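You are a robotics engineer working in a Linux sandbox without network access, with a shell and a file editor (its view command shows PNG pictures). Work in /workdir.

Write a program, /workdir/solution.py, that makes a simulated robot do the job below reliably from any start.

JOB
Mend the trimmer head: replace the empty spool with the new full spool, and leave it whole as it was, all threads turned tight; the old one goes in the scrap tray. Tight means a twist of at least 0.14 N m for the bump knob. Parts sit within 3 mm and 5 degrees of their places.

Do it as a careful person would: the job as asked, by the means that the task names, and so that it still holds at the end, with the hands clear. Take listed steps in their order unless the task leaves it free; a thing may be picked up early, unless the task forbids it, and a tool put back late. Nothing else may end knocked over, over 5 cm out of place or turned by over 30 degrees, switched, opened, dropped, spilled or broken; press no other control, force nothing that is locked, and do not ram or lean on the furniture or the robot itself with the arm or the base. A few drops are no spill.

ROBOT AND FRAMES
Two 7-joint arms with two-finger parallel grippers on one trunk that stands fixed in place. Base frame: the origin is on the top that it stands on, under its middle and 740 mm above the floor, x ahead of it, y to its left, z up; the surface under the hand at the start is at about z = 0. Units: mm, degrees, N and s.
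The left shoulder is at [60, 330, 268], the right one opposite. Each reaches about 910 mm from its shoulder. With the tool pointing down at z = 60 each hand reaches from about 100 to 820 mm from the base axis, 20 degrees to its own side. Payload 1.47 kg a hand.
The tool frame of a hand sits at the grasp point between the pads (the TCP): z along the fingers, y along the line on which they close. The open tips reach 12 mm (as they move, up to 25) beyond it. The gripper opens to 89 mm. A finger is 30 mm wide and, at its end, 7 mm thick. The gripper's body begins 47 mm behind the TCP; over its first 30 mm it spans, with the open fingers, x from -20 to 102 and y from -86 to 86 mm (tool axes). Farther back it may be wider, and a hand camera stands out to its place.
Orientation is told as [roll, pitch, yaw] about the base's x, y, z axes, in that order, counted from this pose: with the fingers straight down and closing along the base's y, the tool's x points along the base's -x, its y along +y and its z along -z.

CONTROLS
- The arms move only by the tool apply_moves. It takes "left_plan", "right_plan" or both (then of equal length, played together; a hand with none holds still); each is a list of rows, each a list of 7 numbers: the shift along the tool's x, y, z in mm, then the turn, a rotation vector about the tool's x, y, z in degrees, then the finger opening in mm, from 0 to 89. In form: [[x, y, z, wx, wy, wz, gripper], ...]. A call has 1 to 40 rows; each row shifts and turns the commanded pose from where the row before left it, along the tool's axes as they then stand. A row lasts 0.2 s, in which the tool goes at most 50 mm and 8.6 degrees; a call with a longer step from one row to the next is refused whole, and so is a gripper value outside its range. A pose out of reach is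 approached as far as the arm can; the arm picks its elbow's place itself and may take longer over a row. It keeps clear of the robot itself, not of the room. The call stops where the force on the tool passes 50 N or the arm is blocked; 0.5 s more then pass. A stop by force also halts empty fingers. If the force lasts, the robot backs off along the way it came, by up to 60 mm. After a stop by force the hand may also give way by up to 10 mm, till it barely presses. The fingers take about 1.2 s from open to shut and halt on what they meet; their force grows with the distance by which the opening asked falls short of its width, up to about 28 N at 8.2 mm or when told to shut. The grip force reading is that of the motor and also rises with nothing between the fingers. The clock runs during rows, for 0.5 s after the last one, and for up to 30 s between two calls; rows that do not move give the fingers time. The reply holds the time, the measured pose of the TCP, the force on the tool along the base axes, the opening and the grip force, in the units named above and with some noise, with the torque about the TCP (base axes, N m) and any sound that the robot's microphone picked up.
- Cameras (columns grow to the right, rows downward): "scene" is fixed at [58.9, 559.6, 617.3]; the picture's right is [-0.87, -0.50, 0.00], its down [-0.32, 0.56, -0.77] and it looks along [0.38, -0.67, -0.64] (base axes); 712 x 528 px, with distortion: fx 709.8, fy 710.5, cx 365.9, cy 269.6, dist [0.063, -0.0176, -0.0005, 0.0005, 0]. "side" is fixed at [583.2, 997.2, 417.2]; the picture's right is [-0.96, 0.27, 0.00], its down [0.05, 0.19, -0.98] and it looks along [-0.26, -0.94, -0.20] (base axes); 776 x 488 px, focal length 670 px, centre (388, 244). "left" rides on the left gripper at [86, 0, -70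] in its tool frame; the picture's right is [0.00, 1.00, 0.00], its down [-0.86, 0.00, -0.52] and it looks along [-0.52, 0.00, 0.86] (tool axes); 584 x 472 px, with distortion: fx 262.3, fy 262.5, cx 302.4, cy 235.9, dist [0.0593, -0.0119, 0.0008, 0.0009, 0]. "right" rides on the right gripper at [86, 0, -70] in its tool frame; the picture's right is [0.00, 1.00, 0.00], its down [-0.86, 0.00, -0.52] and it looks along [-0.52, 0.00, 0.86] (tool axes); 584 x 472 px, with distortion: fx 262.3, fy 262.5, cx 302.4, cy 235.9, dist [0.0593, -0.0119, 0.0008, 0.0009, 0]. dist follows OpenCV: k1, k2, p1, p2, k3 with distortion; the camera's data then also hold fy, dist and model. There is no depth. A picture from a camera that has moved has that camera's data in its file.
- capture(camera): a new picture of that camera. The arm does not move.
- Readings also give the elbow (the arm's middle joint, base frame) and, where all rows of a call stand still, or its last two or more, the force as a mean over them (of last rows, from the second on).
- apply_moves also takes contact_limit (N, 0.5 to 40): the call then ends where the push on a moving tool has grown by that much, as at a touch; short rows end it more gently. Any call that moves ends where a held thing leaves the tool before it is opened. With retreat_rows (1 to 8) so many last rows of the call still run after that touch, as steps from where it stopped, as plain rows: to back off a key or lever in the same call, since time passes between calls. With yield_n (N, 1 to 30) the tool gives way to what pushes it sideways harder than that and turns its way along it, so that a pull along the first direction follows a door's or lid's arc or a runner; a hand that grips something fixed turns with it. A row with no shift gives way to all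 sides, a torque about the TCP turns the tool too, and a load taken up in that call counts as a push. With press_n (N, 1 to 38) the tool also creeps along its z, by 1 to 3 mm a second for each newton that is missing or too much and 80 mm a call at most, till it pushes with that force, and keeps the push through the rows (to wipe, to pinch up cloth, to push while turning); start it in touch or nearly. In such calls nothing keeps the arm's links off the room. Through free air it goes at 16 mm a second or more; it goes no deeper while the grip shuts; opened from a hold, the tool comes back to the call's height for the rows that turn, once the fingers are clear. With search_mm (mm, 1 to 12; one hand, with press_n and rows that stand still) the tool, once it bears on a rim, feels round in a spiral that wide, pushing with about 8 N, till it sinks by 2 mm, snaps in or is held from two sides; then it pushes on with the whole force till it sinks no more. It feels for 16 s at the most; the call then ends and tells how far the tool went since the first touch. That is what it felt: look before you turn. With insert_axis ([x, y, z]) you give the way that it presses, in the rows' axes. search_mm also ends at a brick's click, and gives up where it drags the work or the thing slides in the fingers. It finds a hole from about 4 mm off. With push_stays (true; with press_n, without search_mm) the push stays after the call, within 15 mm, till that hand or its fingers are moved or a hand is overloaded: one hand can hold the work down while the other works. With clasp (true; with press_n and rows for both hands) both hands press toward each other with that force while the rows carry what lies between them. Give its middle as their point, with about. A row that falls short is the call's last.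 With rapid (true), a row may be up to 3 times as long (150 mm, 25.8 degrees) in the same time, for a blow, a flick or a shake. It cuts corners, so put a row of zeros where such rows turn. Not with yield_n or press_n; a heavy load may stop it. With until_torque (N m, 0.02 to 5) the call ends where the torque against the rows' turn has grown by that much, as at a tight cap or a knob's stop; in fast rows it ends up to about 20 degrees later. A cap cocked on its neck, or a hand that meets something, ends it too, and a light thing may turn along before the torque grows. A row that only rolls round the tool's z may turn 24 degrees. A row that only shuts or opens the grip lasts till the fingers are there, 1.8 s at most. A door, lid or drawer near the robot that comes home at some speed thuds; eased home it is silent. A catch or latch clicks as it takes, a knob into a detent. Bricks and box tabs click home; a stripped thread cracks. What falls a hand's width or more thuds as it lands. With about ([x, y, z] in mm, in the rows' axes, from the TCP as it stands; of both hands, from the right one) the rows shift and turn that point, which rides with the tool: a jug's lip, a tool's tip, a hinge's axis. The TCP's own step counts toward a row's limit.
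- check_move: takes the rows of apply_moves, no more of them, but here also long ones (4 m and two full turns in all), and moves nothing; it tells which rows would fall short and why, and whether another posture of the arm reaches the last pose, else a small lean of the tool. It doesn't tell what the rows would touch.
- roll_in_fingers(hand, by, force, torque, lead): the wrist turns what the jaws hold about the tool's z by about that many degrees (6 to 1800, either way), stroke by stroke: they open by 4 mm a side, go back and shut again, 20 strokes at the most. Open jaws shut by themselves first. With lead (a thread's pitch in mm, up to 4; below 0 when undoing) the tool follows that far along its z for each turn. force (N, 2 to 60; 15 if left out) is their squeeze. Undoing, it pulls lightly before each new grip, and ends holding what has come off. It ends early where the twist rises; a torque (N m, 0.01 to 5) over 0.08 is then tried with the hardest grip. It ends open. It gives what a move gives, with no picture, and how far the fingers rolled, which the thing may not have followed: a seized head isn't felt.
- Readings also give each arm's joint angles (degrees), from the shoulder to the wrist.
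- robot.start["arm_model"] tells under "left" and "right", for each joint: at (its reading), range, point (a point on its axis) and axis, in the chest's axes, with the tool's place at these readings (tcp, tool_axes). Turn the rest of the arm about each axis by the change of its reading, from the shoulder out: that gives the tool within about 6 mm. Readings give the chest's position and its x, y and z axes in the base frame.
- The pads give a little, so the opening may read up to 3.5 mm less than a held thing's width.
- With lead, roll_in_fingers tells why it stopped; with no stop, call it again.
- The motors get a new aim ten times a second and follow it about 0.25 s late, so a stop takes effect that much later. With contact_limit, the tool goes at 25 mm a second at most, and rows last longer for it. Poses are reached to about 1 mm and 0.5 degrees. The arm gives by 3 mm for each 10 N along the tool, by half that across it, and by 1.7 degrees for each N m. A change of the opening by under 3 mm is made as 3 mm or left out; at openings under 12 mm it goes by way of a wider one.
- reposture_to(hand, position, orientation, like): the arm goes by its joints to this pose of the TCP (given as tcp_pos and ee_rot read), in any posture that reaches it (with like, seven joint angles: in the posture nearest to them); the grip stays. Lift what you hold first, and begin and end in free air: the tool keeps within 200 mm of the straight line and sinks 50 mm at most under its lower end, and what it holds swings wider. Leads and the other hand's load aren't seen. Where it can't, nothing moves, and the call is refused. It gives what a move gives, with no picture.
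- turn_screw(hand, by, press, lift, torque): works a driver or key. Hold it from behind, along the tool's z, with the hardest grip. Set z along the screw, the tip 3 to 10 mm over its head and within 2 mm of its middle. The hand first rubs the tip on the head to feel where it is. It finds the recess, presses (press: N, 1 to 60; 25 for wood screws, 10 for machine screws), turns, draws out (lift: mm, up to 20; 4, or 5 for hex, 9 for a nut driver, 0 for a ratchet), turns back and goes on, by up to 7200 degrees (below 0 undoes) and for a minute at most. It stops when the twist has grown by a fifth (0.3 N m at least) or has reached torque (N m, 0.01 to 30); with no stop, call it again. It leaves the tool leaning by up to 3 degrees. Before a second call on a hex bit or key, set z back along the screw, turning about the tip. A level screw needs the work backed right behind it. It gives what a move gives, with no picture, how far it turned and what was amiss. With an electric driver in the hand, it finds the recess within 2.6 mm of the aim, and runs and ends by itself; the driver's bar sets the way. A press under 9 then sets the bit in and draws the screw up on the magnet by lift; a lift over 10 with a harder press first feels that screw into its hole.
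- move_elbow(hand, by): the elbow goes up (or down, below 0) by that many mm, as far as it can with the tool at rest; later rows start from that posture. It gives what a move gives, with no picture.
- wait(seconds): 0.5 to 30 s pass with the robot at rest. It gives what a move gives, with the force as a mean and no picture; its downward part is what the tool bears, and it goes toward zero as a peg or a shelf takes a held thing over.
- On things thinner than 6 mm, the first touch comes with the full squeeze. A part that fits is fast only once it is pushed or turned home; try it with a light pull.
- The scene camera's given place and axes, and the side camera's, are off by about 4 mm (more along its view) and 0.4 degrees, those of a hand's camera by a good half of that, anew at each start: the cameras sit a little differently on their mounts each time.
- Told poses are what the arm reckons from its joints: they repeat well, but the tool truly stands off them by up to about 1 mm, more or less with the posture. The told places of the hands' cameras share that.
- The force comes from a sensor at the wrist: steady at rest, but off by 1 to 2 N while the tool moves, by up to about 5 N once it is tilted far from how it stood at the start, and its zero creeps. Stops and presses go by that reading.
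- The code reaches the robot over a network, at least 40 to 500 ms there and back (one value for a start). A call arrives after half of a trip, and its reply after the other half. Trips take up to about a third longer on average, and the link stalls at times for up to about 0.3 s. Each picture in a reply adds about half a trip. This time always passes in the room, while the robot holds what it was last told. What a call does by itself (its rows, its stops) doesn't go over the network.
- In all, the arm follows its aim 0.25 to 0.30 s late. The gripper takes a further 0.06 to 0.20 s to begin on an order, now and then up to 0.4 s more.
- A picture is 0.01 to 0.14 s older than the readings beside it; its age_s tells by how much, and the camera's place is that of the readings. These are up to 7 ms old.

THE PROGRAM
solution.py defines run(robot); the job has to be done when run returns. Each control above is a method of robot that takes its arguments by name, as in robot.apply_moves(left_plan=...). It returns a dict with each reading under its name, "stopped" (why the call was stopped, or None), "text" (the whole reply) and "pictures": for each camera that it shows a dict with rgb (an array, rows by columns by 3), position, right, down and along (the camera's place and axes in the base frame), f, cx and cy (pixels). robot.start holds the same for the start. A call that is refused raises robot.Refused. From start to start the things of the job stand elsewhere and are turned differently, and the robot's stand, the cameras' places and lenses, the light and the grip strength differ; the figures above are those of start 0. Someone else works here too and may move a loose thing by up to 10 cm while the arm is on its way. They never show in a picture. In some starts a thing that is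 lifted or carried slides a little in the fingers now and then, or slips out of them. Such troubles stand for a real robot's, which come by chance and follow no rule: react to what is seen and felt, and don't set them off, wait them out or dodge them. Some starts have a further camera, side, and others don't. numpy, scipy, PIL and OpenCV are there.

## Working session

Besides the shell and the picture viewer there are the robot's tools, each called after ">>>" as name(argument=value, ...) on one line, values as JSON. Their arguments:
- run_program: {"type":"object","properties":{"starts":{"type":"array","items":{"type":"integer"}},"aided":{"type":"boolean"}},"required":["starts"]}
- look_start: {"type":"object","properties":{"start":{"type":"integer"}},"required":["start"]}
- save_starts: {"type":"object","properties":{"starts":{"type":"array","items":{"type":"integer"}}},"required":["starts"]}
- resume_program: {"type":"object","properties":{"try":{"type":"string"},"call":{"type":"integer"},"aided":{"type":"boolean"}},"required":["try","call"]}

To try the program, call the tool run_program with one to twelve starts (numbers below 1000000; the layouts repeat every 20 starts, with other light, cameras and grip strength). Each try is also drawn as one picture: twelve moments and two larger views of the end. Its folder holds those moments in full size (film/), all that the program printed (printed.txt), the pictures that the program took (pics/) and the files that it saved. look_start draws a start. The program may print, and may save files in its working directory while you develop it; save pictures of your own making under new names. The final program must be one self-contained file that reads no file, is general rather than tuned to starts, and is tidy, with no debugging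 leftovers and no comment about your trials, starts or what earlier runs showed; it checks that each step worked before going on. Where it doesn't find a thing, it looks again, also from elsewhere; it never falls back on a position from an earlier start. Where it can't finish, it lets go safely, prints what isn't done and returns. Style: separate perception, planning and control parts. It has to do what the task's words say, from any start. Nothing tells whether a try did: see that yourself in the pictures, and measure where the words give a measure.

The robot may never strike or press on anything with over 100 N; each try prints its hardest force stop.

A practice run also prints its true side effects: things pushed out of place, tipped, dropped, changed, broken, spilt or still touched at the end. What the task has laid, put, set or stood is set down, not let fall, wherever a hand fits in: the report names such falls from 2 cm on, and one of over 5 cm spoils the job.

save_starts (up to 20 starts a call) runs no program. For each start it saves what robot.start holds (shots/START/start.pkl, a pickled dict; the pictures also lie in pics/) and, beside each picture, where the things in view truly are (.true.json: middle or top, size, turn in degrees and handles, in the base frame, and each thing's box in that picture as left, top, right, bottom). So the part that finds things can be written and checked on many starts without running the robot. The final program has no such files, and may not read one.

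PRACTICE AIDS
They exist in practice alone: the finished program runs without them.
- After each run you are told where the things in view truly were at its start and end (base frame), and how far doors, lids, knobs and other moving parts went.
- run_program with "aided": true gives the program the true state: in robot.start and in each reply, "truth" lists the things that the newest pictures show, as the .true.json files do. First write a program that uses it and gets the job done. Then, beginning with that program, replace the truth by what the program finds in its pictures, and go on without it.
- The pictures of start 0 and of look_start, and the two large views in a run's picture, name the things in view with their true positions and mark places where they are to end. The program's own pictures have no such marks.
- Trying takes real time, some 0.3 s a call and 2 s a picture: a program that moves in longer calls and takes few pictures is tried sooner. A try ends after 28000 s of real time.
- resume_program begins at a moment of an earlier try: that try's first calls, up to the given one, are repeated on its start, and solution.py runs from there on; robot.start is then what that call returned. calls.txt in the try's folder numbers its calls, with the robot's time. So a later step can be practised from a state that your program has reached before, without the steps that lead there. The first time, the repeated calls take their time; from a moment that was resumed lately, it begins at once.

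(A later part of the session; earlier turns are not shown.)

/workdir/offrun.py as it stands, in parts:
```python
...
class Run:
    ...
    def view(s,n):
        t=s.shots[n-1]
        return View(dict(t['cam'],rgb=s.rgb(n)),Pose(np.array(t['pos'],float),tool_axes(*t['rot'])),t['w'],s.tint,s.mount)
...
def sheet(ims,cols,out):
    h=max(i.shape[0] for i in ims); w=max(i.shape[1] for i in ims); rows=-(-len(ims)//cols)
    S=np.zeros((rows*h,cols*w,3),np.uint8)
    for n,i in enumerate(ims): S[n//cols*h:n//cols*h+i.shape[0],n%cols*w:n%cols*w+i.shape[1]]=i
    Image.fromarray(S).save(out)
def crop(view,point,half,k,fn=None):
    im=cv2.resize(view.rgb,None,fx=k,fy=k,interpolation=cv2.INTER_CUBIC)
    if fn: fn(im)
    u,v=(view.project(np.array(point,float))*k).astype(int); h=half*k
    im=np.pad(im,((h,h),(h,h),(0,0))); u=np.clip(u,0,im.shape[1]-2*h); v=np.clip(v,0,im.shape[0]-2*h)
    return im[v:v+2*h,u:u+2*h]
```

```bash
cd /workdir; cat > falls.py <<'EOF'
import sys,glob,re
for f in sorted(glob.glob(f'runs/{sys.argv[1]}_*/log.txt')):
    last=''
    for l in open(f):
        l=l.strip()
        if ' captu pic' in l: last=l
        if l.startswith('# ! lost'): print(f.split('/')[1][4:],'LOST',l[9:].split('ax')[0])
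        if l.startswith('# ! fallen'):
            k=l.split()[3]; m=re.search(k+r'\[[^y]*',last)
            print('      ',last.split()[2],m.group(0) if m else None,'|',re.sub(r'ax\[[^]]*\]','',l[11:]).split(' ',2)[-1])
EOF
python3 falls.py 022
```

```text
start60 LOST bump knob [168.  -20.3 101.3] 
       pic9 bump[159, -49, 12]t0 | [160.1 -46.3   2.1]  8.92 o0.99 f0.95 s1.00
start60 LOST spool cover [247.8  61.2  31. ] 
       pic16 spool[248, 59, 13]t0 | [248.4  60.3   0.4]  0.80 o0.98 f1.00 s1.00
start60 LOST empty spool [309.3 -99.6 165.8] 
       pic22 empty[308, -99, 70]t0 | [ 318.5 -105.4   50.4]  51.44 o0.58 f0.91 s1.00
start62 LOST bump knob [200.1 111.  181.8] 
       pic8 bump[249, 116, 12]t180 | [249.9 113.8  10.9]  13.88 o0.92 f1.00 s1.00
start62 LOST spool cover [109.7  87.5 180.8] 
       pic14 spool[145, 10, 42]t47 | [152.8  17.1  33.4]  47.76 o0.91 f1.00 s1.00
start64 LOST bump knob [199.6  39.9 180.6] 
       pic8 bump[120, 115, 12]t180 | [120.6 115.4  23.1]  178.58 o0.98 f0.91 s1.00
start66 LOST bump knob [239.5 137.3 179.8] 
       pic8 bump[257, 45, 12]t180 | [257.2  44.5  22.2]  175.46 o0.72 f0.97 s1.00
start67 LOST bump knob [ 307.9 -150.   179.9] 
       pic8 bump[308, -150, 115]t0 | [ 307.9 -150.3  103.2]  1.53 o0.88 f0.84 s1.00
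start67 LOST empty spool [ 370.6 -351.9   93.5] 
       pic17 empty[367, -358, 30]t0 | [ 366.  -358.5    3.8]  0.77 o0.87 f0.91 s1.00
start67 LOST full spool [ 304.9 -120.2  180.4] 
       pic25 full[311, -33, 32]t10 | [314.8 -31.4   5.9]  9.90 o0.99 f1.00 s1.00
start67 LOST spool cover [ 307.8 -149.7  180. ] 
       pic33 spool[318, 59, 13]t180 | [317.   59.   25.4]  179.60 o1.00 f0.99 s1.00
start68 LOST bump knob [376.8 171.1 180.5] 
       pic8 bump[393, 128, 12]t180 | [393.5 129.   12.1]  10.09 o0.92 f0.98 s1.00
start68 LOST spool cover [167.3  92.6 179.9] 
       pic15 spool[155, 95, 13]t0 | [1.553e+02 9.470e+01 1.000e-01]  0.50 o1.00 f1.00 s1.00
start68 LOST empty spool [ 318.4 -248.5   83.6] 
       pic22 empty[318, -248, 30]t0 | [ 317.  -247.4    5.5]  1.21 o0.76 f0.94 s1.00
start68 LOST full spool [258.8 -50.2 180.4] 
       pic30 full[261, 181, 38]t23 | spool
start71 LOST bump knob [183.7  11.8  28.9] 
       pic9 bump[185, 11, 12]t0 | [184.2  10.7  -0.6]  1.49 o0.97 f0.91 s1.00
start71 LOST spool cover [343.7  60.4  45.8] 
       pic16 spool[346, 65, 13]t0 | [345.5  65.5  -0.6]  0.21 o1.00 f1.00 s1.00
       pic20 spool[390, 31, 13]t0 | [389.7  31.6  -0.6]  0.44 o1.00 f1.00 s1.00
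start71 LOST empty spool [ 351.  -235.6  179.4] 
       pic26 empty[397, -65, 32]t126 | [ 159.  -324.7   60. ]  64.61 o0.42 f0.88 s0.67
start79 LOST bump knob [216.1 188.1 181.1] 
       pic8 bump[275, 265, 12]t0 | [274.6 265.8   0.7]  1.15 o0.86 f0.96 s1.00
start79 LOST spool cover [297.3 107.3  50.1] 
       pic15 spool[296, 112, 13]t0 | [295.9 112.3  -0.8]  0.25 o1.00 f1.00 s1.00
start79 LOST empty spool [ 364.4 -243.3   65.7] 
       pic22 empty[364, -250, 30]t0 | [ 363.1 -248.9    4.7]  1.13 o0.83 f0.93 s1.00
start79 LOST full spool [170.8  57.6 151. ] 
       pic30 full[169, 57, 26]t0 | [168.7  57.3   0.3]  0.08 o1.00 f1.00 s1.00
start79 LOST full spool [169.2  56.7 126.8] 
       pic34 full[167, 53, 26]t0 | [167.2  53.6  -0.3]  0.17 o1.00 f1.00 s1.00
start79 LOST spool cover [296.8 107.8 165.5] 
       pic42 spool[304, 103, 13]t0 | [303.7 103.8  -0.4]  0.30 o1.00 f1.00 s1.00
start79 LOST bump knob [214.3 189.9 166.2] 
       pic50 bump[214, 187, 12]t0 | [215.4 187.7   1.3]  7.56 o0.98 f0.96 s1.00
start79 LOST bump knob [212.4 187.3 133.3] 
       pic54 bump[215, 186, 12]t0 | [214.9 186.4   0.6]  2.74 o0.97 f0.96 s1.00
```

```bash
cd /workdir && cat > t16.py <<'EOF'
from offrun import *
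ims=[]
for d,n,name,half in (('62',8,'bump knob',36),('64',8,'bump knob',36),('68',8,'bump knob',36),('60',9,'bump knob',36),('67',8,'bump knob',36),('60',22,'empty spool',72),('62',14,'spool cover',72),('67',33,'spool cover',72),('71',26,'empty spool',72)):
    R=Run('022_start'+d)
    for k in (n-2,n):
        v=R.view(k); T=R.shots[k-1]['truth'].get(name) or R.shots[n-1]['truth'][name]
        im=crop(v,T['centre'],half,216//(2*half)*1 if half==36 else 2); ims.append(cv2.resize((255*(im/255.)**.7).astype(np.uint8),(216,216),interpolation=cv2.INTER_AREA))
sheet(ims,6,'v/a.png')
EOF
python3 t16.py
```

```text
(no output)
```

View /workdir/v/a.png

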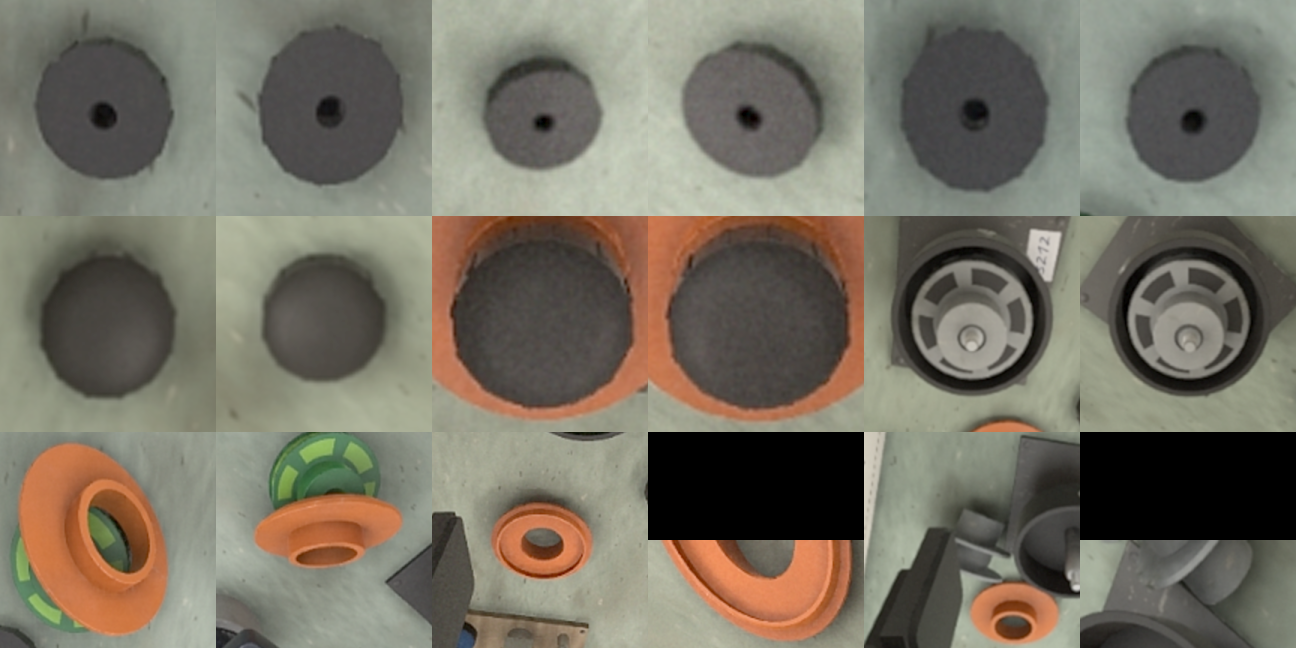

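```bash
cd /workdir && ls && wc -l src/* && cat build.py && cat src/p0_head.py
```

```text
__pycache__
build.py
dev.py
ev.py
falls.py
kin.py
lib.py
main.py
mont.py
moved.py
off.py
offrun.py
pics
runs
shots
sol_019.py
solution.py
src
start0
t1.py
t10.py
t11.py
t12.py
t13.py
t14.py
t15.py
t16.py
t2.py
t3.py
t4.py
t5.py
t6.py
t7.py
t8.py
t9.py
v
    1 src/cfg.py
   39 src/debug.py
   38 src/drop.py
  109 src/p0_head.py
  363 src/p1_perception.py
  221 src/p2_planning.py
  148 src/p3_hand.py
  417 src/p4_job.py
   23 src/probe.py
 1359 total
import glob,sys
src=''.join(open(f).read() for f in sorted(glob.glob('/workdir/src/p[0-9]*.py')))
open('/workdir/main.py','w').write(src)
if len(sys.argv)>1:
    open('/workdir/solution.py','w').write(src+''.join(open('/workdir/src/'+a).read() for a in sys.argv[1:] if a!='final'))
"""Change the spool of a trimmer head.

The right hand does the work and its camera does the looking: knob off, cover off, empty
spool into the scrap tray, full spool in, cover snapped on, knob screwed tight.
Units: mm, degrees, N and N m, in the robot's base frame unless said otherwise.
"""
import itertools
from dataclasses import dataclass
from functools import cached_property

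import cv2
import numpy as np
from scipy import ndimage
from scipy.optimize import least_squares
from scipy.spatial.transform import Rotation

# ======================================================================================
# The parts and the hand
# ======================================================================================

UP = np.array([0.0, 0.0, 1.0])


@dataclass(frozen=True)
class Part:
    """A round part. Heights count from its underside, as it sits in the head."""
    name: str
    colour: str
    profile: tuple      # outline as (radius, height) from the bottom up
    bore: float         # radius of the hole in its top face, 0 for none
    seat: float         # height of its underside in the assembled head
    grip: float         # height of the grasp point while the fingers hold it
    width: float        # finger opening while they hold it

    @property
    def radius(self):
        return max(r for r, _ in self.profile)

    @property
    def height(self):
        return self.profile[-1][1]


SPOOL_PROFILE = ((38.5, 0.5), (39, 25), (21, 25), (21, 50.7))
KNOB = Part("bump knob", "black", ((25, 0), (25, 14.3), (22.3, 18.7), (15, 22), (6, 23)), 0, 96, 25.5, 49.7)
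COVER = Part("spool cover", "orange", ((46, 0), (46, 7), (52, 7), (52, 9.4), (26.5, 9.4), (26.5, 26)),
             22, 68, 33.5, 52.5)
EMPTY_SPOOL = Part("empty spool", "grey", SPOOL_PROFILE, 8.25, 44, 53, 41.6)
FULL_SPOOL = Part("full spool", "green", SPOOL_PROFILE, 8.25, 44, 53, 41.6)

STUD_TOP = 109.0
THREAD_START = 104.0        # underside of the knob where its thread first bears on the stud
THREAD_PITCH = 1.25
HEAD_RADIUS = 52.0
PLATE_HALF, PLATE_TOP = 66.0, 10.0
TRAY_HALF, TRAY_FLOOR, TRAY_RIM = 70.0, 4.0, 32.0


def fingertip_reach(opening):
    """How far the fingertips stand beyond the grasp point."""
    return float(np.interp(opening, (0, 42, 50, 56, 70, 89), (24.2, 23.6, 22.5, 21.7, 18.2, 12)))


def turn(vector):
    """The rotation matrix of a rotation vector in degrees."""
    return cv2.Rodrigues(np.radians(np.asarray(vector, float)))[0]


def turn_between(start, end):
    """The shortest turn, as a rotation vector in degrees, from one direction to another."""
    axis = np.cross(start, end)
    size = np.linalg.norm(axis)
    return axis / max(size, 1e-9) * np.degrees(np.arctan2(size, np.dot(start, end)))


def tool_axes(roll, pitch, yaw):
    """The tool's axes, as columns, for an orientation as the robot tells it."""
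    return Rotation.from_euler("xyz", (roll, pitch, yaw), degrees=True).as_matrix() @ np.diag([-1.0, 1.0, -1.0])


@dataclass(frozen=True)
class Pose:
    """A frame. That of a part has its origin in the middle of the underside and z along its axis."""
    origin: np.ndarray
    axes: np.ndarray

    @staticmethod
    def upright(xy, z):
        return Pose(np.array([xy[0], xy[1], z], float), np.eye(3))

    @property
    def xy(self):
        return self.origin[:2]

    @property
    def tilt(self):
        return float(np.degrees(np.arccos(np.clip(self.axes[2, 2], -1, 1))))

    def apply(self, points):
        return np.asarray(points, float) @ self.axes.T + self.origin

    def then(self, inner):
        return Pose(self.apply(inner.origin), self.axes @ inner.axes)

    def inverse(self):
        return Pose(-self.axes.T @ self.origin, self.axes.T)


COVER_DISC = Part("cover disc", "orange", COVER.profile[2:4], 0, 68, 0, 0)
```

```bash
cd /workdir && cat src/p1_perception.py
```

```text
# ======================================================================================
# Perception
# ======================================================================================

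CELL = 4.0
GRID_X, GRID_Y = np.meshgrid(np.arange(-40, 640, CELL), np.arange(-660, 460, CELL), indexing="ij")
RING_ANGLES = np.linspace(0, 2 * np.pi, 72, endpoint=False)
CERTAIN = 0.5               # score from which a fit counts as the part


def ring(radius, height):
    return np.stack([radius * np.cos(RING_ANGLES), radius * np.sin(RING_ANGLES),
                     np.full(len(RING_ANGLES), float(height))], -1)


def rim_points(part, pose):
    return pose.apply(np.vstack([ring(radius, height) for radius, height in part.profile]))


def lowest(part, pose):
    return float(rim_points(part, pose)[:, 2].min())


def sample(image, pixels, outside=0.0):
    """The image's values at pixel positions, interpolated."""
    return ndimage.map_coordinates(image, [pixels[..., 1], pixels[..., 0]], output=np.float32,
                                   order=1, cval=outside)


def fill_hull(mask, pixels):
    hull = cv2.convexHull(np.round(np.clip(pixels, -4000, 4000) * 16).astype(np.int32))
    cv2.fillConvexPoly(mask, hull, 1, shift=4)


def log_colour(rgb, blur):
    return np.log(cv2.GaussianBlur(rgb.astype(np.float32), (0, 0), blur) + 6)


def greenness(logs):
    return logs[..., 1] - (logs[..., 0] + logs[..., 2]) / 2


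def table_tint(rgb):
    """The table's colour, less its brightness, from a picture that is mostly table."""
    logs = log_colour(rgb, 1.5)[:rgb.shape[0] // 2].reshape(-1, 3)
    green = greenness(logs)
    level = np.percentile(green, 75)
    for _ in range(3):
        table = abs(green - level) < 0.03
        level = np.median(green[table])
    return np.median(logs[table] - logs[table, 1:2], axis=0)


class View:
    """A picture of the hand camera, with its colours taken relative to the table's."""

    def __init__(self, picture, hand, opening, tint, mount):
        self.rgb, self.hand, self.opening, self.tint = picture["rgb"], hand, opening, tint
        u, _, vt = np.linalg.svd(np.array([picture["right"], picture["down"], picture["along"]], float).T)
        self.told = Pose(np.array(picture["position"], float), u @ vt)
        self.focal = np.array([picture["f"], picture.get("fy", picture["f"])], float)
        self.centre = np.array([picture["cx"], picture["cy"]], float)
        self.distortion = np.array(picture.get("dist", np.zeros(5)), float)
        self.set_mount(mount)

    def set_mount(self, mount):
        """Correct the told place of the camera by a shift and a turn in its own axes."""
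        self.camera = self.told.then(Pose(np.asarray(mount[:3], float), turn(mount[3:])))

    def project(self, points):
        local = (np.asarray(points, float) - self.camera.origin) @ self.camera.axes
        x, y = np.moveaxis(np.clip(local[..., :2] / np.maximum(local[..., 2:], 1), -2, 2), -1, 0)
        k1, k2, p1, p2, k3 = self.distortion
        r2 = x * x + y * y
        gain = 1 + r2 * (k1 + r2 * (k2 + r2 * k3))
        return np.stack([x * gain + 2 * p1 * x * y + p2 * (r2 + 2 * x * x),
                         y * gain + p1 * (r2 + 2 * y * y) + 2 * p2 * x * y], -1) * self.focal + self.centre

    def pixels_per_mm(self, point):
        return self.focal[0] / max((point - self.camera.origin) @ self.camera.axes[:, 2], 1)

    def from_above(self, image, height):
        """The image laid on the grid, as if all that it shows were at this height."""
        return sample(image, self.project(np.stack([GRID_X, GRID_Y, np.full_like(GRID_X, height)], -1)))

    @cached_property
    def unhidden(self):
        """1 where the hand's own fingers and body are not in the way."""
        hidden = np.zeros(self.rgb.shape[:2], np.uint8)
        inner, tip = self.opening / 2, fingertip_reach(self.opening)
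        links = (((12, -1, 8, tip + 1), (17, -1, 13, tip - 35)),
                 ((17, -1, 20, tip - 22), (24, -1, 46, tip - 62)))
        for side in (-1, 1):
            for sections in links:
                corners = [(x, side * (inner + y), z) for depth, near, far, z in sections
                           for x in (-depth, depth) for y in (near, far)]
                fill_hull(hidden, self.project(self.hand.apply(corners)))
        hidden[int(self.project(self.hand.apply((0, 0, -36)))[1]):] = 1
        return 1 - cv2.dilate(hidden, np.ones((5, 5), np.uint8))

    @cached_property
    def exposure(self):
        """The logarithm of the table's colour in this picture."""
        logs = log_colour(self.rgb, 1.5) - self.tint
        table = (abs(greenness(logs)) < 0.03) & (abs(logs[..., 0] - logs[..., 2]) < 0.12) & (self.unhidden > 0)
        return self.tint + (np.percentile(logs[table, 1], 60) if table.sum() > 2000 else np.log(140))

    @cached_property
    def masks(self):
        """For each colour, 1 at the pixels that have it."""
        logs = log_colour(self.rgb, 1.2) - self.exposure
        red, light, blue = logs[..., 0] - logs[..., 1], logs[..., 1], logs[..., 2] - logs[..., 1]
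        green = greenness(logs)
        neutral = (green < -0.04) & (abs(red - blue) < 0.15)
        masks = {"table": (green > -0.04) & (green < 0.07) & (abs(red - blue) < 0.2) & (light > -1.0),
                 "orange": red > 0.42,
                 "green": (green > 0.09) & (red < 0.0),
                 "blue": (blue - red > 0.13) & (green < -0.04) & (light < 0.4),
                 "black": neutral & (light < -0.55),
                 "grey": neutral & (light > -1.1) & (light < 0.3)}
        return {name: (mask * self.unhidden).astype(np.float32) for name, mask in masks.items()}

    @cached_property
    def contrasts(self):
        """For each colour, an image that steps down by about 1 at the edge of a part of that colour."""
        red, green, blue = np.moveaxis(np.exp(log_colour(self.rgb, 0.7) - self.exposure), -1, 0)
        return {"orange": (red - green) / 0.6,
                "green": np.minimum(green - (red + blue) / 2, 0.2) / 0.2,
                "black": -np.minimum(red, 1.1) / 0.5,
                "grey": np.minimum((red + blue) / 2 - green, 0.08) / 0.06,
                "light": green / 0.6}

    def silhouette(self, part, pose):
        mask = np.zeros(self.rgb.shape[:2], np.uint8)
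        rings = [self.project(pose.apply(ring(r, z))) for r, z in part.profile]
        for lower, upper in zip(rings, rings[1:]):
            fill_hull(mask, np.vstack([lower, upper]))
        return mask


@dataclass
class Edges:
    """Points on a part's rims, and the edges that a view shows near them."""
    view: View
    points: np.ndarray      # in the part's frame
    normals: np.ndarray     # in the picture
    pixels: np.ndarray
    expected: int           # how many points should have shown an edge

    def misfit(self, pose):
        return np.sum((self.view.project(pose.apply(self.points)) - self.pixels) * self.normals, axis=1)


def trace_edges(view, part, pose, reach):
    """Look across the part's outline and the rim of its bore for edges, up to reach pixels off."""
    silhouette = view.silhouette(part, pose)
    rims = [(r, z, view.contrasts[part.colour], False) for r, z in part.profile]
    top_shows = (view.camera.origin - pose.apply((0, 0, part.height))) @ pose.axes[:, 2] > 0
    if part.bore and top_shows:
        rims.append((part.bore, part.height, -view.contrasts["orange" if part is COVER else "light"], True))
    offsets = np.arange(-reach - 1, reach + 1.01, 0.5)
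    found, expected = [], 0
    for radius, height, contrast, is_bore in rims:
        points = ring(radius, height)
        pixels = view.project(pose.apply(points))
        along = np.roll(pixels, -1, 0) - np.roll(pixels, 1, 0)
        normals = along[:, ::-1] * (1, -1) / np.maximum(np.linalg.norm(along, axis=1, keepdims=True), 1e-6)
        normals *= np.sign(np.sum(normals * (pixels - pixels.mean(0))))
        lines = pixels[:, None] + offsets[:, None] * normals[:, None]
        shows = sample(view.unhidden, lines).min(1) > 0.9
        if not is_bore:
            shows &= sample(silhouette, pixels + 1.5 * normals) < 0.3
        values = sample(contrast, lines)
        steps = values[:, :-4] - values[:, 4:]
        best = np.clip(np.argmax(steps * (1 - 0.3 * (offsets[2:-2] / reach) ** 2), axis=1), 1, steps.shape[1] - 2)
        before, peak, after = (steps[np.arange(len(best)), best + i] for i in (-1, 0, 1))
        between = np.clip((before - after) / np.minimum(2 * (before - 2 * peak + after), -1e-6), -1, 1)
        edge = pixels + (offsets[2:-2][best] + 0.5 * between)[:, None] * normals
        keep = shows & (peak > 0.15)
        expected += int(shows.sum())
        found.append((points[keep], normals[keep], edge[keep]))
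    return Edges(view, *(np.vstack(column) for column in zip(*found)), expected)


@dataclass
class Fit:
    pose: Pose
    outline: float      # share of the outline that lies on an edge
    fill: float         # share of the silhouette that has the part's colour
    seen: float         # share of the silhouette that the hand doesn't hide

    @property
    def score(self):
        return self.outline * self.fill


def judge(views, part, pose):
    """How well the views bear out that the part has this pose."""
    outline, fill, seen = [], [], []
    for view in views:
        edges = trace_edges(view, part, pose, 3)
        outline.append(np.sum(abs(edges.misfit(pose)) < 1.2) / max(edges.expected, 30))
        inside = cv2.erode(view.silhouette(part, pose), np.ones((3, 3), np.uint8))
        seen.append(np.sum(inside * view.unhidden) / max(inside.sum(), 1))
        if part.bore:
            hole = np.zeros_like(inside)
            fill_hull(hole, view.project(pose.apply(ring(part.bore + 1, part.height))))
            inside[hole > 0] = 0
        fill.append(np.sum(inside * view.masks[part.colour]) / max(np.sum(inside * view.unhidden), 1))
    return Fit(pose, float(np.mean(outline)), float(np.mean(fill)), float(np.mean(seen)))


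def nudged(pose, step, frame):
    """The pose shifted and turned by a six-vector, along and about the axes of frame."""
    return Pose(pose.origin + frame @ step[:3], turn(frame @ step[3:]) @ pose.axes)


def fit_pose(views, part, guess, spread, frame=np.eye(3)):
    """Fit the part's rims to the edges. spread: how far each of the six freedoms may be off."""
    spread = np.asarray(spread, float)
    step = np.zeros(6)
    for reach_mm in (max(spread[:3]), max(spread[:3]) / 2, 2, 1):
        pose = nudged(guess, step * spread, frame)
        traces = [trace_edges(view, part, pose, np.clip(reach_mm * view.pixels_per_mm(pose.origin), 2.5, 25))
                  for view in views]

        def residuals(trial):
            moved = nudged(guess, trial * spread, frame)
            return np.concatenate([edges.misfit(moved) for edges in traces] + [trial])

        step = least_squares(residuals, step, loss="cauchy", f_scale=max(0.5, reach_mm / 3), max_nfev=15).x
    return judge(views, part, nudged(guess, step * spread, frame))


def best_of(fits):
    return max(fits, key=lambda fit: fit.score, default=None)


def patch_match(view, colour, radius, height):
    """For each cell, how well the view shows a lone round patch of this colour there, at this height."""
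    painted, shown = (view.from_above(image, height) for image in (view.masks[colour], view.unhidden))
    span = np.arange(-int(radius / CELL) - 5, int(radius / CELL) + 6) * CELL
    distance = np.hypot(*np.meshgrid(span, span))
    disc, surround = distance < radius - 2, abs(distance - radius - 12) < 6

    def share(image, region):
        return cv2.filter2D(image, -1, (region / region.sum()).astype(np.float32))

    return share(painted, disc) / np.maximum(share(shown, disc), 0.7) - share(painted, surround)


def peaks_of(match, apart, count=4):
    peaks = np.argwhere((match == ndimage.maximum_filter(match, apart)) & (match > 0.25))
    return sorted(map(tuple, peaks), key=lambda peak: -match[peak])[:count]


def find_upright(view, part, floor):
    """Fits of the part standing on a surface of this height."""
    widest = max(z for r, z in part.profile if r == part.radius)
    match = patch_match(view, part.colour, part.radius, floor + widest)
    return [fit_pose([view], part, Pose.upright((GRID_X[peak], GRID_Y[peak]), floor), (10, 10, 0, 0, 0, 0))
            for peak in peaks_of(match, int(part.radius / CELL))]


def overlap(views, part, pose):
    """How well the part's silhouettes cover the patches of its colour, from 0 to 1."""
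    shares = []
    for view in views:
        inside = view.silhouette(part, pose) * view.unhidden
        near = cv2.dilate(inside, np.ones((21, 21), np.uint8))
        painted = view.masks[part.colour] * near
        shares.append(np.sum(painted * inside) / max(np.sum(np.maximum(painted, inside)), 1))
    return float(np.mean(shares))


def find_fallen(views, part, near):
    """The best fit of the part lying anyhow and at any height, from views from several sides."""
    heights = np.arange(12.0, 130, 10)
    match = np.stack([np.min([patch_match(view, part.colour, 0.9 * part.radius, z) for view in views], axis=0)
                      for z in heights], -1)
    match[np.hypot(GRID_X - near[0], GRID_Y - near[1]) > 220] = 0
    leans = [np.zeros(3), np.array([180.0, 0, 0])]
    leans += [tilt * side for tilt in (25, 55, 90, 125, 155) for side in ring(1, 0)[::6]]
    fits = []
    for i, j, k in peaks_of(match, (int(part.radius / CELL),) * 2 + (7,), count=3):
        middle = np.array([GRID_X[i, j], GRID_Y[i, j], heights[k]])
        poses = [Pose(middle - axes[:, 2] * 0.42 * part.height, axes) for axes in map(turn, leans)]
        for pose in sorted(poses, key=lambda pose: -overlap(views, part, pose))[:5] + poses[:2]:
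            rough = fit_pose(views, part, pose, (8, 8, 8, 15, 15, 0), pose.axes).pose
            fits.append(fit_pose(views, part, rough, (3, 3, 3, 6, 6, 0), rough.axes))
    return best_of(fit for fit in fits if lowest(part, fit.pose) > -5)


def fit_held(view, part, hold):
    """The part's pose in the hand, given what it was. Mostly it has stayed, or slid straight down."""
    hand = view.hand
    slid = best_of(fit_pose([view], part, hand.then(Pose(hold.origin + (0, 0, depth), hold.axes)),
                            (2, 1, 2, 0, 0, 0), hand.axes) for depth in (0, 4, 8, 12))
    free = fit_pose([view], part, slid.pose, (6, 1, 4, 0, 6, 0), hand.axes)
    note("held", part.name, hand.inverse().then(slid.pose), slid, hand.inverse().then(free.pose), free)
    if free.score > max(slid.score + 0.2, CERTAIN):
        return hand.inverse().then(free.pose)
    shift = hand.inverse().then(slid.pose).origin - hold.origin
    return Pose(hold.origin + shift * (abs(shift) > (3, 3, 2)) * (slid.score > 0.4), hold.axes)


def calibrate(views, guess):
    """The head's axis and the error of the camera's mount, from views of the cover from several sides."""
    spread = np.array([5, 5, 2, 2, 2, 0.25, 0.25, 0.25])
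    step = np.zeros(8)

    def assume(trial):
        for view in views:
            view.set_mount((trial * spread)[2:])
        return Pose.upright(guess + (trial * spread)[:2], COVER.seat)

    for reach in (12, 5, 2.5):
        traces = [trace_edges(view, COVER_DISC, assume(step), reach) for view in views]

        def residuals(trial):
            pose = assume(trial)
            return np.concatenate([edges.misfit(pose) for edges in traces] + [3 * trial])

        step = least_squares(residuals, step, loss="soft_l1", f_scale=reach / 5, max_nfev=20).x
    return judge(views, COVER_DISC, assume(step)), (step * spread)[2:]


@dataclass
class Tray:
    xy: np.ndarray
    yaw: float

    def local(self, x, y):
        """Points of the table along the tray's own sides, from its middle."""
        c, s = np.cos(np.radians(self.yaw)), np.sin(np.radians(self.yaw))
        dx, dy = x - self.xy[0], y - self.xy[1]
        return c * dx + s * dy, c * dy - s * dx

    def outside_by(self, x, y):
        return np.maximum(*np.abs(self.local(x, y))) - TRAY_HALF

    def shows_in(self, view):
        """Whether the view bears out that the tray stands here."""
        outside = self.outside_by(GRID_X, GRID_Y)
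        blue, table = (view.from_above(view.masks[colour], TRAY_RIM / 2) > 0.5 for colour in ("blue", "table"))
        amiss = np.sum(table & (outside < -14)) + np.sum(blue & (abs(outside - 26) < 12))
        note("tray", np.sum(blue & (outside < 0)), amiss)
        return amiss < 0.08 * np.sum(blue & (outside < 0))


def find_tray(view):
    """The blue square of the tray's size, or None."""
    blue = ndimage.binary_closing(view.from_above(view.masks["blue"], TRAY_RIM - 4) > 0.5, iterations=2)
    labels, count = ndimage.label(ndimage.binary_opening(ndimage.binary_fill_holes(blue), iterations=2))
    for label in range(1, count + 1):
        cells = np.stack([GRID_X[labels == label], GRID_Y[labels == label]], -1).astype(np.float32)
        middle, sides, yaw = cv2.minAreaRect(cells)
        square = max(abs(np.array(sides) - 2 * TRAY_HALF)) < 20
        if square and len(cells) * CELL ** 2 > 0.7 * sides[0] * sides[1]:
            return Tray(np.array(middle), yaw)
    return None
```

```bash
cd /workdir && cat src/p2_planning.py src/p3_hand.py
```

```text
# ======================================================================================
# Planning
# ======================================================================================

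TALL = 400.0                # height assumed for whatever is neither bare table nor a known thing
LEVELS = np.array([0, 12, 28, 34, 53, 75, 97, 121])
YAWS = np.arange(70, 251, 15)
EASY_YAW = 160.0
SHOULDER_XY = np.array([60.0, -330.0])
ROBOT_FEET = (((0, 0), 62), ((60, 330), 70), ((60, -330), 70))
NEAREST_REACH = 235.0       # the arm can't fold closer than this to its shoulder
ELBOW_BULK = 140.0          # room that the elbow needs beside its told point


class Bench:
    """What is known of the table: where it is bare, and where the things of the job stand."""

    def __init__(self):
        self.bare = np.zeros(GRID_X.shape, bool)
        self.head = None
        self.tray = None
        self.places = {}

    def see(self, view):
        self.bare |= ndimage.binary_opening(view.from_above(view.masks["table"], 0) > 0.9, iterations=2)
        for xy, radius in ROBOT_FEET:
            self.block(xy, radius)

    def block(self, xy, radius):
        self.bare &= self.distance_to(xy) > radius

    @staticmethod
    def distance_to(xy):
        return np.hypot(GRID_X - xy[0], GRID_Y - xy[1])

    @property
    def right_edge(self):
        """Where the table ends on the right; a wall may stand there."""
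        return float(GRID_Y[0][self.bare.sum(0) > 10].min())

    def heights(self, without=None):
        """A height for each cell, as if the part named by without were not there."""
        things = [(self.distance_to(self.head) - PLATE_HALF * 1.3, PLATE_TOP)]
        if self.tray:
            things.append((self.tray.outside_by(GRID_X, GRID_Y), TRAY_RIM))
        for part, pose in self.places.items():
            top = rim_points(part, pose)[:, 2].max()
            middle = pose.apply((0, 0, part.height / 2))
            things.append((self.distance_to(middle) - part.radius, 0 if part is without else top))
        heights = np.where(self.bare, 0, TALL)
        for outside, top in things:
            heights[(outside < 16) & (heights == TALL)] = top
        things[0] = (self.distance_to(self.head) - HEAD_RADIUS, KNOB.seat)
        things.append((self.distance_to(self.head) - KNOB.radius, KNOB.seat + KNOB.height))
        for outside, top in things:
            heights[outside < 0] = np.maximum(heights[outside < 0], top)
        return heights


class Clearance:
    """Distances from points in the air to the nearest thing that reaches up to them."""

    def __init__(self, heights):
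        self.distances = np.stack([ndimage.distance_transform_edt(heights <= level) * CELL for level in LEVELS])

    def at(self, points):
        points = np.asarray(points, float)
        level = np.clip(np.searchsorted(LEVELS, points[..., 2] - 2) - 1, 0, None)
        i = np.clip(np.round((points[..., 0] - GRID_X[0, 0]) / CELL).astype(int), 0, GRID_X.shape[0] - 1)
        j = np.clip(np.round((points[..., 1] - GRID_Y[0, 0]) / CELL).astype(int), 0, GRID_X.shape[1] - 1)
        return self.distances[level, i, j]

    def of_hand(self, positions, yaw, opening):
        """The least room round the hand, for one place of its grasp point or for many."""
        half = opening / 2
        finger = ((15, half + 8, fingertip_reach(opening)), (17, half + 20, -5), (22, half + 42, -35))
        body = ((-22, 0, -47), (60, 25, -47), (102, 25, -47), (-60, 45, -105), (60, 45, -105))
        outline = [(sx * x, sy * y, z) for x, y, z in finger for sx in (-1, 1) for sy in (-1, 1)]
        outline += [(x, sy * y, z) for x, y, z in body for sy in (-1, 1)]
        return self.at(np.asarray(positions)[..., None, :] + np.array(outline) @ tool_axes(0, 0, yaw).T).min(-1)


def open_for(part):
    return part.width + 18


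def crowding(room, wanted):
    return np.maximum(wanted - room, 0) ** 2


def rank_grips(bench, part, pose):
    """Aims for taking the part, along its axis, roomiest first."""
    clearance, axis = Clearance(bench.heights(without=part)), pose.axes[:, 2] if pose.tilt > 6 else UP
    position = pose.origin + axis * part.grip
    yaws = sorted(YAWS, key=lambda yaw: crowding(clearance.of_hand(position, yaw, open_for(part)), 30)
                  + 0.3 * abs(yaw - EASY_YAW))
    return [Aim(position, float(yaw), turn_between(-UP, axis @ tool_axes(0, 0, yaw))) for yaw in yaws]


def hold_after_grip(hand, pose):
    """The part's pose in the hand once the fingers have centred it between them."""
    inside = hand.inverse().then(pose)
    axis = inside.axes[:, 2] * (1, 0, 1)
    return Pose(inside.origin * (1, 0, 1), turn(turn_between(inside.axes[:, 2], axis)) @ inside.axes)


def rank_spots(bench, part, next_part=None, count=12):
    """Places on the bare table where the part can wait, each with a yaw for the hand, best first.

    The best place for next_part is kept free.
    """
    heights, opening = bench.heights(without=part), open_for(part)
    for xy, _ in rank_spots(bench, next_part, count=1) if next_part else ():
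        heights[bench.distance_to(xy) < next_part.radius + 10] = next_part.height
    clearance = Clearance(heights)
    spots = np.stack([GRID_X[::4, ::4].ravel(), GRID_Y[::4, ::4].ravel()], -1)
    room = clearance.at(np.c_[spots, np.zeros(len(spots))]) - part.radius
    usable = (room > 8) & (spots[:, 0] > SHOULDER_XY[0]) & (np.linalg.norm(spots - SHOULDER_XY, axis=1) > NEAREST_REACH)
    spots, room = spots[usable], room[usable]
    positions = np.c_[spots, np.full(len(spots), part.grip)]
    by_yaw = np.stack([crowding(clearance.of_hand(positions, yaw, opening), 35) + 0.3 * abs(yaw - EASY_YAW)
                       for yaw in YAWS])
    cramped = crowding(np.linalg.norm(spots - SHOULDER_XY, axis=1), 340) + crowding(np.linalg.norm(spots, axis=1), 200)
    cost = by_yaw.min(0) + 0.5 * crowding(room, 30) + 0.04 * cramped + np.linalg.norm(spots - bench.head, axis=1)
    chosen = []
    for index in np.argsort(cost):
        if len(chosen) < count and all(np.linalg.norm(spots[index] - xy) > 25 for xy, _ in chosen):
            chosen.append((spots[index], float(YAWS[by_yaw[:, index].argmin()])))
    return chosen


def rank_tray_spots(tray):
    """Places in the tray, each with a yaw for the hand: the middle, or farther out if the arm must fold."""
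    outward = tray.xy - SHOULDER_XY
    distance = np.linalg.norm(outward)
    least = float(np.clip(NEAREST_REACH - distance, 0, 15))
    return [(tray.xy + outward / distance * shift, yaw) for shift in (least, 18) for yaw in (120.0, 90.0, 160.0)]


@dataclass(frozen=True)
class Aim:
    """A pose of the hand: pointing down with this yaw, then leant by a turn in its own axes."""
    position: np.ndarray
    yaw: float
    lean: np.ndarray = (0.0, 0.0, 0.0)

    @property
    def pose(self):
        return Pose(np.array(self.position, float), tool_axes(0, 0, self.yaw) @ turn(self.lean))

    def at_height(self, z):
        return Aim(np.array([self.position[0], self.position[1], z], float), self.yaw, self.lean)

    def toward(self, other, share):
        start, end = (np.r_[aim.position, aim.yaw, aim.lean] for aim in (self, other))
        between = start + share * (end - start)
        return Aim(between[:3], between[3], between[4:])

    def path_through(self, goals, pace):
        """Aims from this one through the goals, at most pace mm and 8 degrees apart."""
        path = [self]
        for goal in goals:
            last = path[-1]
            angle = np.linalg.norm([goal.yaw - last.yaw, *np.subtract(goal.lean, last.lean)])
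            count = int(np.ceil(max(np.linalg.norm(goal.position - last.position) / pace, angle / 8, 1)))
            path += [last.toward(goal, (step + 1) / count) for step in range(count)]
        return path


HOME = Aim(np.array([290.0, -180.0, 380.0]), 180.0)
HOME_JOINTS = np.array([-29.0, -52.0, 33.0, 123.0, 26.0, 103.0, -1.0])


def aim_to_stand(hold, xy, floor, yaw):
    """The aim that makes a part, which has the pose hold in the hand, stand upright at this place."""
    lean = turn_between(hold.axes[:, 2], -UP)
    axes = tool_axes(0, 0, yaw) @ turn(lean)
    return Aim(np.array([xy[0], xy[1], floor]) - axes @ hold.origin, yaw, lean)


class ArmModel:
    """Foretells the joint angles and the elbow's place along a path of the hand."""

    def __init__(self, start, side):
        model = start["arm_model"][side]
        chest = Pose(np.array(start["chest position"], float), np.array(start["chest axes"], float).T)
        self.zero, self.limits = np.array(model["at"], float), np.array(model["range"], float)
        self.points, self.axes = chest.apply(model["point"]), np.array(model["axis"], float) @ chest.axes.T
        self.axes /= np.linalg.norm(self.axes, axis=1, keepdims=True)
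        self.tool = chest.then(Pose(np.array(model["tcp"], float), np.array(model["tool_axes"], float).T))

    def forward(self, joints):
        """The tool's pose, its Jacobian in metres and radians, and the elbow's y."""
        link = Pose(np.zeros(3), np.eye(3))
        points, axes = [], []
        for point, axis, angle in zip(self.points, self.axes, joints - self.zero):
            points.append(link.apply(point))
            axes.append(link.axes @ axis)
            rotation = turn(axis * angle)
            link = link.then(Pose(point - rotation @ point, rotation))
        tool = link.then(self.tool)
        return tool, np.vstack([np.cross(axes, tool.origin - points).T / 1000, np.transpose(axes)]), points[3][1]

    def follow(self, joints, path):
        """The joints at each aim of the path, changed as little as it takes."""
        postures = []
        for goal in (aim.pose for aim in path):
            for _ in range(2):
                tool, jacobian, _ = self.forward(joints)
                error = np.r_[(goal.origin - tool.origin) / 1000, cv2.Rodrigues(goal.axes @ tool.axes.T)[0].ravel()]
                joints = joints + np.degrees(np.linalg.pinv(jacobian) @ error)
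            postures.append(joints)
        return np.array(postures)

    def allows(self, joints, path, elbow_limit):
        """Whether the joints stay in range along the path, and the elbow to the left of its limit."""
        postures = self.follow(joints, path)[1:]
        in_range = np.all((postures > self.limits[:, 0] + 2) & (postures < self.limits[:, 1] - 2))
        return bool(in_range) and min(self.forward(posture)[2] for posture in postures) > elbow_limit


# ======================================================================================
# Control: the hand
# ======================================================================================

SHUT = 0.0
WIDE = 89.0
STILL = np.zeros(6)


class GiveUp(Exception):
    """The job can't be finished."""


class Lost(Exception):
    """The part is no longer between the fingers."""


class Hand:
    """One arm with its gripper."""

    def __init__(self, robot, side):
        self.robot, self.side, self.reading = robot, side, robot.start
        self.model = ArmModel(robot.start, side)
        self.asked = WIDE           # the opening last asked for
        self.sent = None            # the aim last sent to, while that is where the hand should be
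        self.carrying = None
        self.elbow_limit = -np.inf

    def read(self, name):
        return np.array(self.reading[f"{self.side}_{name}"], float)

    @property
    def pose(self):
        return Pose(self.read("tcp_pos"), tool_axes(*self.read("ee_rot")))

    @property
    def aim(self):
        """What the next rows count from: between the last aim and the measured pose, which trails it."""
        yaw = (self.read("ee_rot")[2] + 20) % 360 - 20
        lean = Rotation.from_matrix(tool_axes(0, 0, yaw).T @ self.pose.axes).as_rotvec(degrees=True)
        measured = Aim(self.pose.origin, yaw, lean)
        return self.sent.toward(measured, 0.35) if self.sent else measured

    @property
    def height(self):
        return float(self.read("tcp_pos")[2])

    @property
    def opening(self):
        return float(self.read("width"))

    @property
    def twist(self):
        return float(self.read("ft_torque")[2])

    def heard(self, sound):
        return any(line.startswith("heard") and sound in line for line in self.reading["text"].splitlines())

    def take_reply(self, reply):
        """Note the reply. Returns why the call was stopped, or an empty string."""
        self.reading = reply
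        stop = reply["stopped"] or ""
        if stop:
            self.sent = None
        if "blocked" in stop:
            raise GiveUp(f"the {self.side} arm met something")
        if self.carrying and ("left the tool" in stop or self.opening < self.carrying.width - 10):
            self.carrying = None
            raise Lost()
        return stop

    def run(self, rows, **options):
        """Play rows of six numbers with the opening as it was asked."""
        self.sent = None
        plan = [[*map(float, row), self.asked] for row in rows]
        for first in range(0, len(plan), 40):
            stop = self.take_reply(self.robot.apply_moves(**{f"{self.side}_plan": plan[first:first + 40]}, **options))
            if stop:
                return stop
        return ""

    def rows_through(self, aims, pace):
        path = self.aim.path_through(aims, pace)
        steps = (last.pose.inverse().then(aim.pose) for last, aim in zip(path, path[1:]))
        return [[*step.origin, *Rotation.from_matrix(step.axes).as_rotvec(degrees=True)] for step in steps]

    def has_room(self, *aims):
        """Whether this posture allows the way through the aims, with the elbow well off the wall."""
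        return self.model.allows(self.read("joint angles"), self.aim.path_through(aims, 30), self.elbow_limit + 20)

    def can_reach(self, *aims):
        """Whether the arm can pass through the aims, if need be from its home posture."""
        if not self.model.allows(HOME_JOINTS, HOME.path_through(aims, 30), self.elbow_limit):
            return False
        rows = [[*map(float, row), self.asked] for row in self.rows_through(aims, 150)]
        return len(rows) <= 40 and "fall short" not in self.robot.check_move(**{f"{self.side}_plan": rows})["text"]

    def reposture(self, aim):
        """Go by the joints to this aim, in the posture that the arm has there when it comes from home."""
        like = self.model.follow(HOME_JOINTS, HOME.path_through([aim], 30))[-1]
        self.sent = None
        self.take_reply(self.robot.reposture_to(hand=self.side, position=[*map(float, aim.position)],
                                                orientation=[0.0, 0.0, float(aim.yaw)], like=[*map(float, like)]))

    def go(self, aims, pace, **options):
        """Follow the aims. Returns why that was stopped, or an empty string."""
        stop = self.run(self.rows_through(aims, pace), **options)
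        if "left the tool" in stop:
            stop = self.run(self.rows_through(aims[-1:], pace), **options)
        if not stop and np.linalg.norm(self.pose.origin - aims[-1].position) < 3:
            self.sent = aims[-1]
        return stop

    def move(self, *aims, pace=40):
        """Go through free air."""
        if self.go(aims, pace) or np.linalg.norm(self.pose.origin - aims[-1].position) > 25:
            raise GiveUp(f"the {self.side} hand did not get where it was sent")

    def settle(self, aim):
        """Go to the aim as exactly as the arm can."""
        for _ in range(2):
            if np.linalg.norm((self.pose.origin - aim.position) * (1, 1, 0.3)) > 0.7:
                self.move(aim)

    def feel(self, aim, pace=5.0, limit=5.0):
        """Go slowly toward the aim. Returns whether a touch ended the move."""
        return bool(self.go([aim], pace, contact_limit=limit))

    def rise(self, z, pace=30):
        if self.height < z - 2:
            self.move(self.aim.at_height(z), pace=pace)

    def still(self, count=2, **options):
        return self.run([STILL] * count, **options)

    def set_opening(self, opening):
        if opening != SHUT:
            self.carrying = None
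        sent, self.asked = self.sent, float(opening)
        if not self.still(1):
            self.sent = sent

    def roll(self, degrees, pace, lead=0.0, **options):
        """Turn about the tool's axis, clockwise from above for positive degrees."""
        count = int(np.ceil(abs(degrees) / pace))
        return self.run([[0, 0, lead * degrees / 360 / count, 0, 0, degrees / count]] * count, **options)
```

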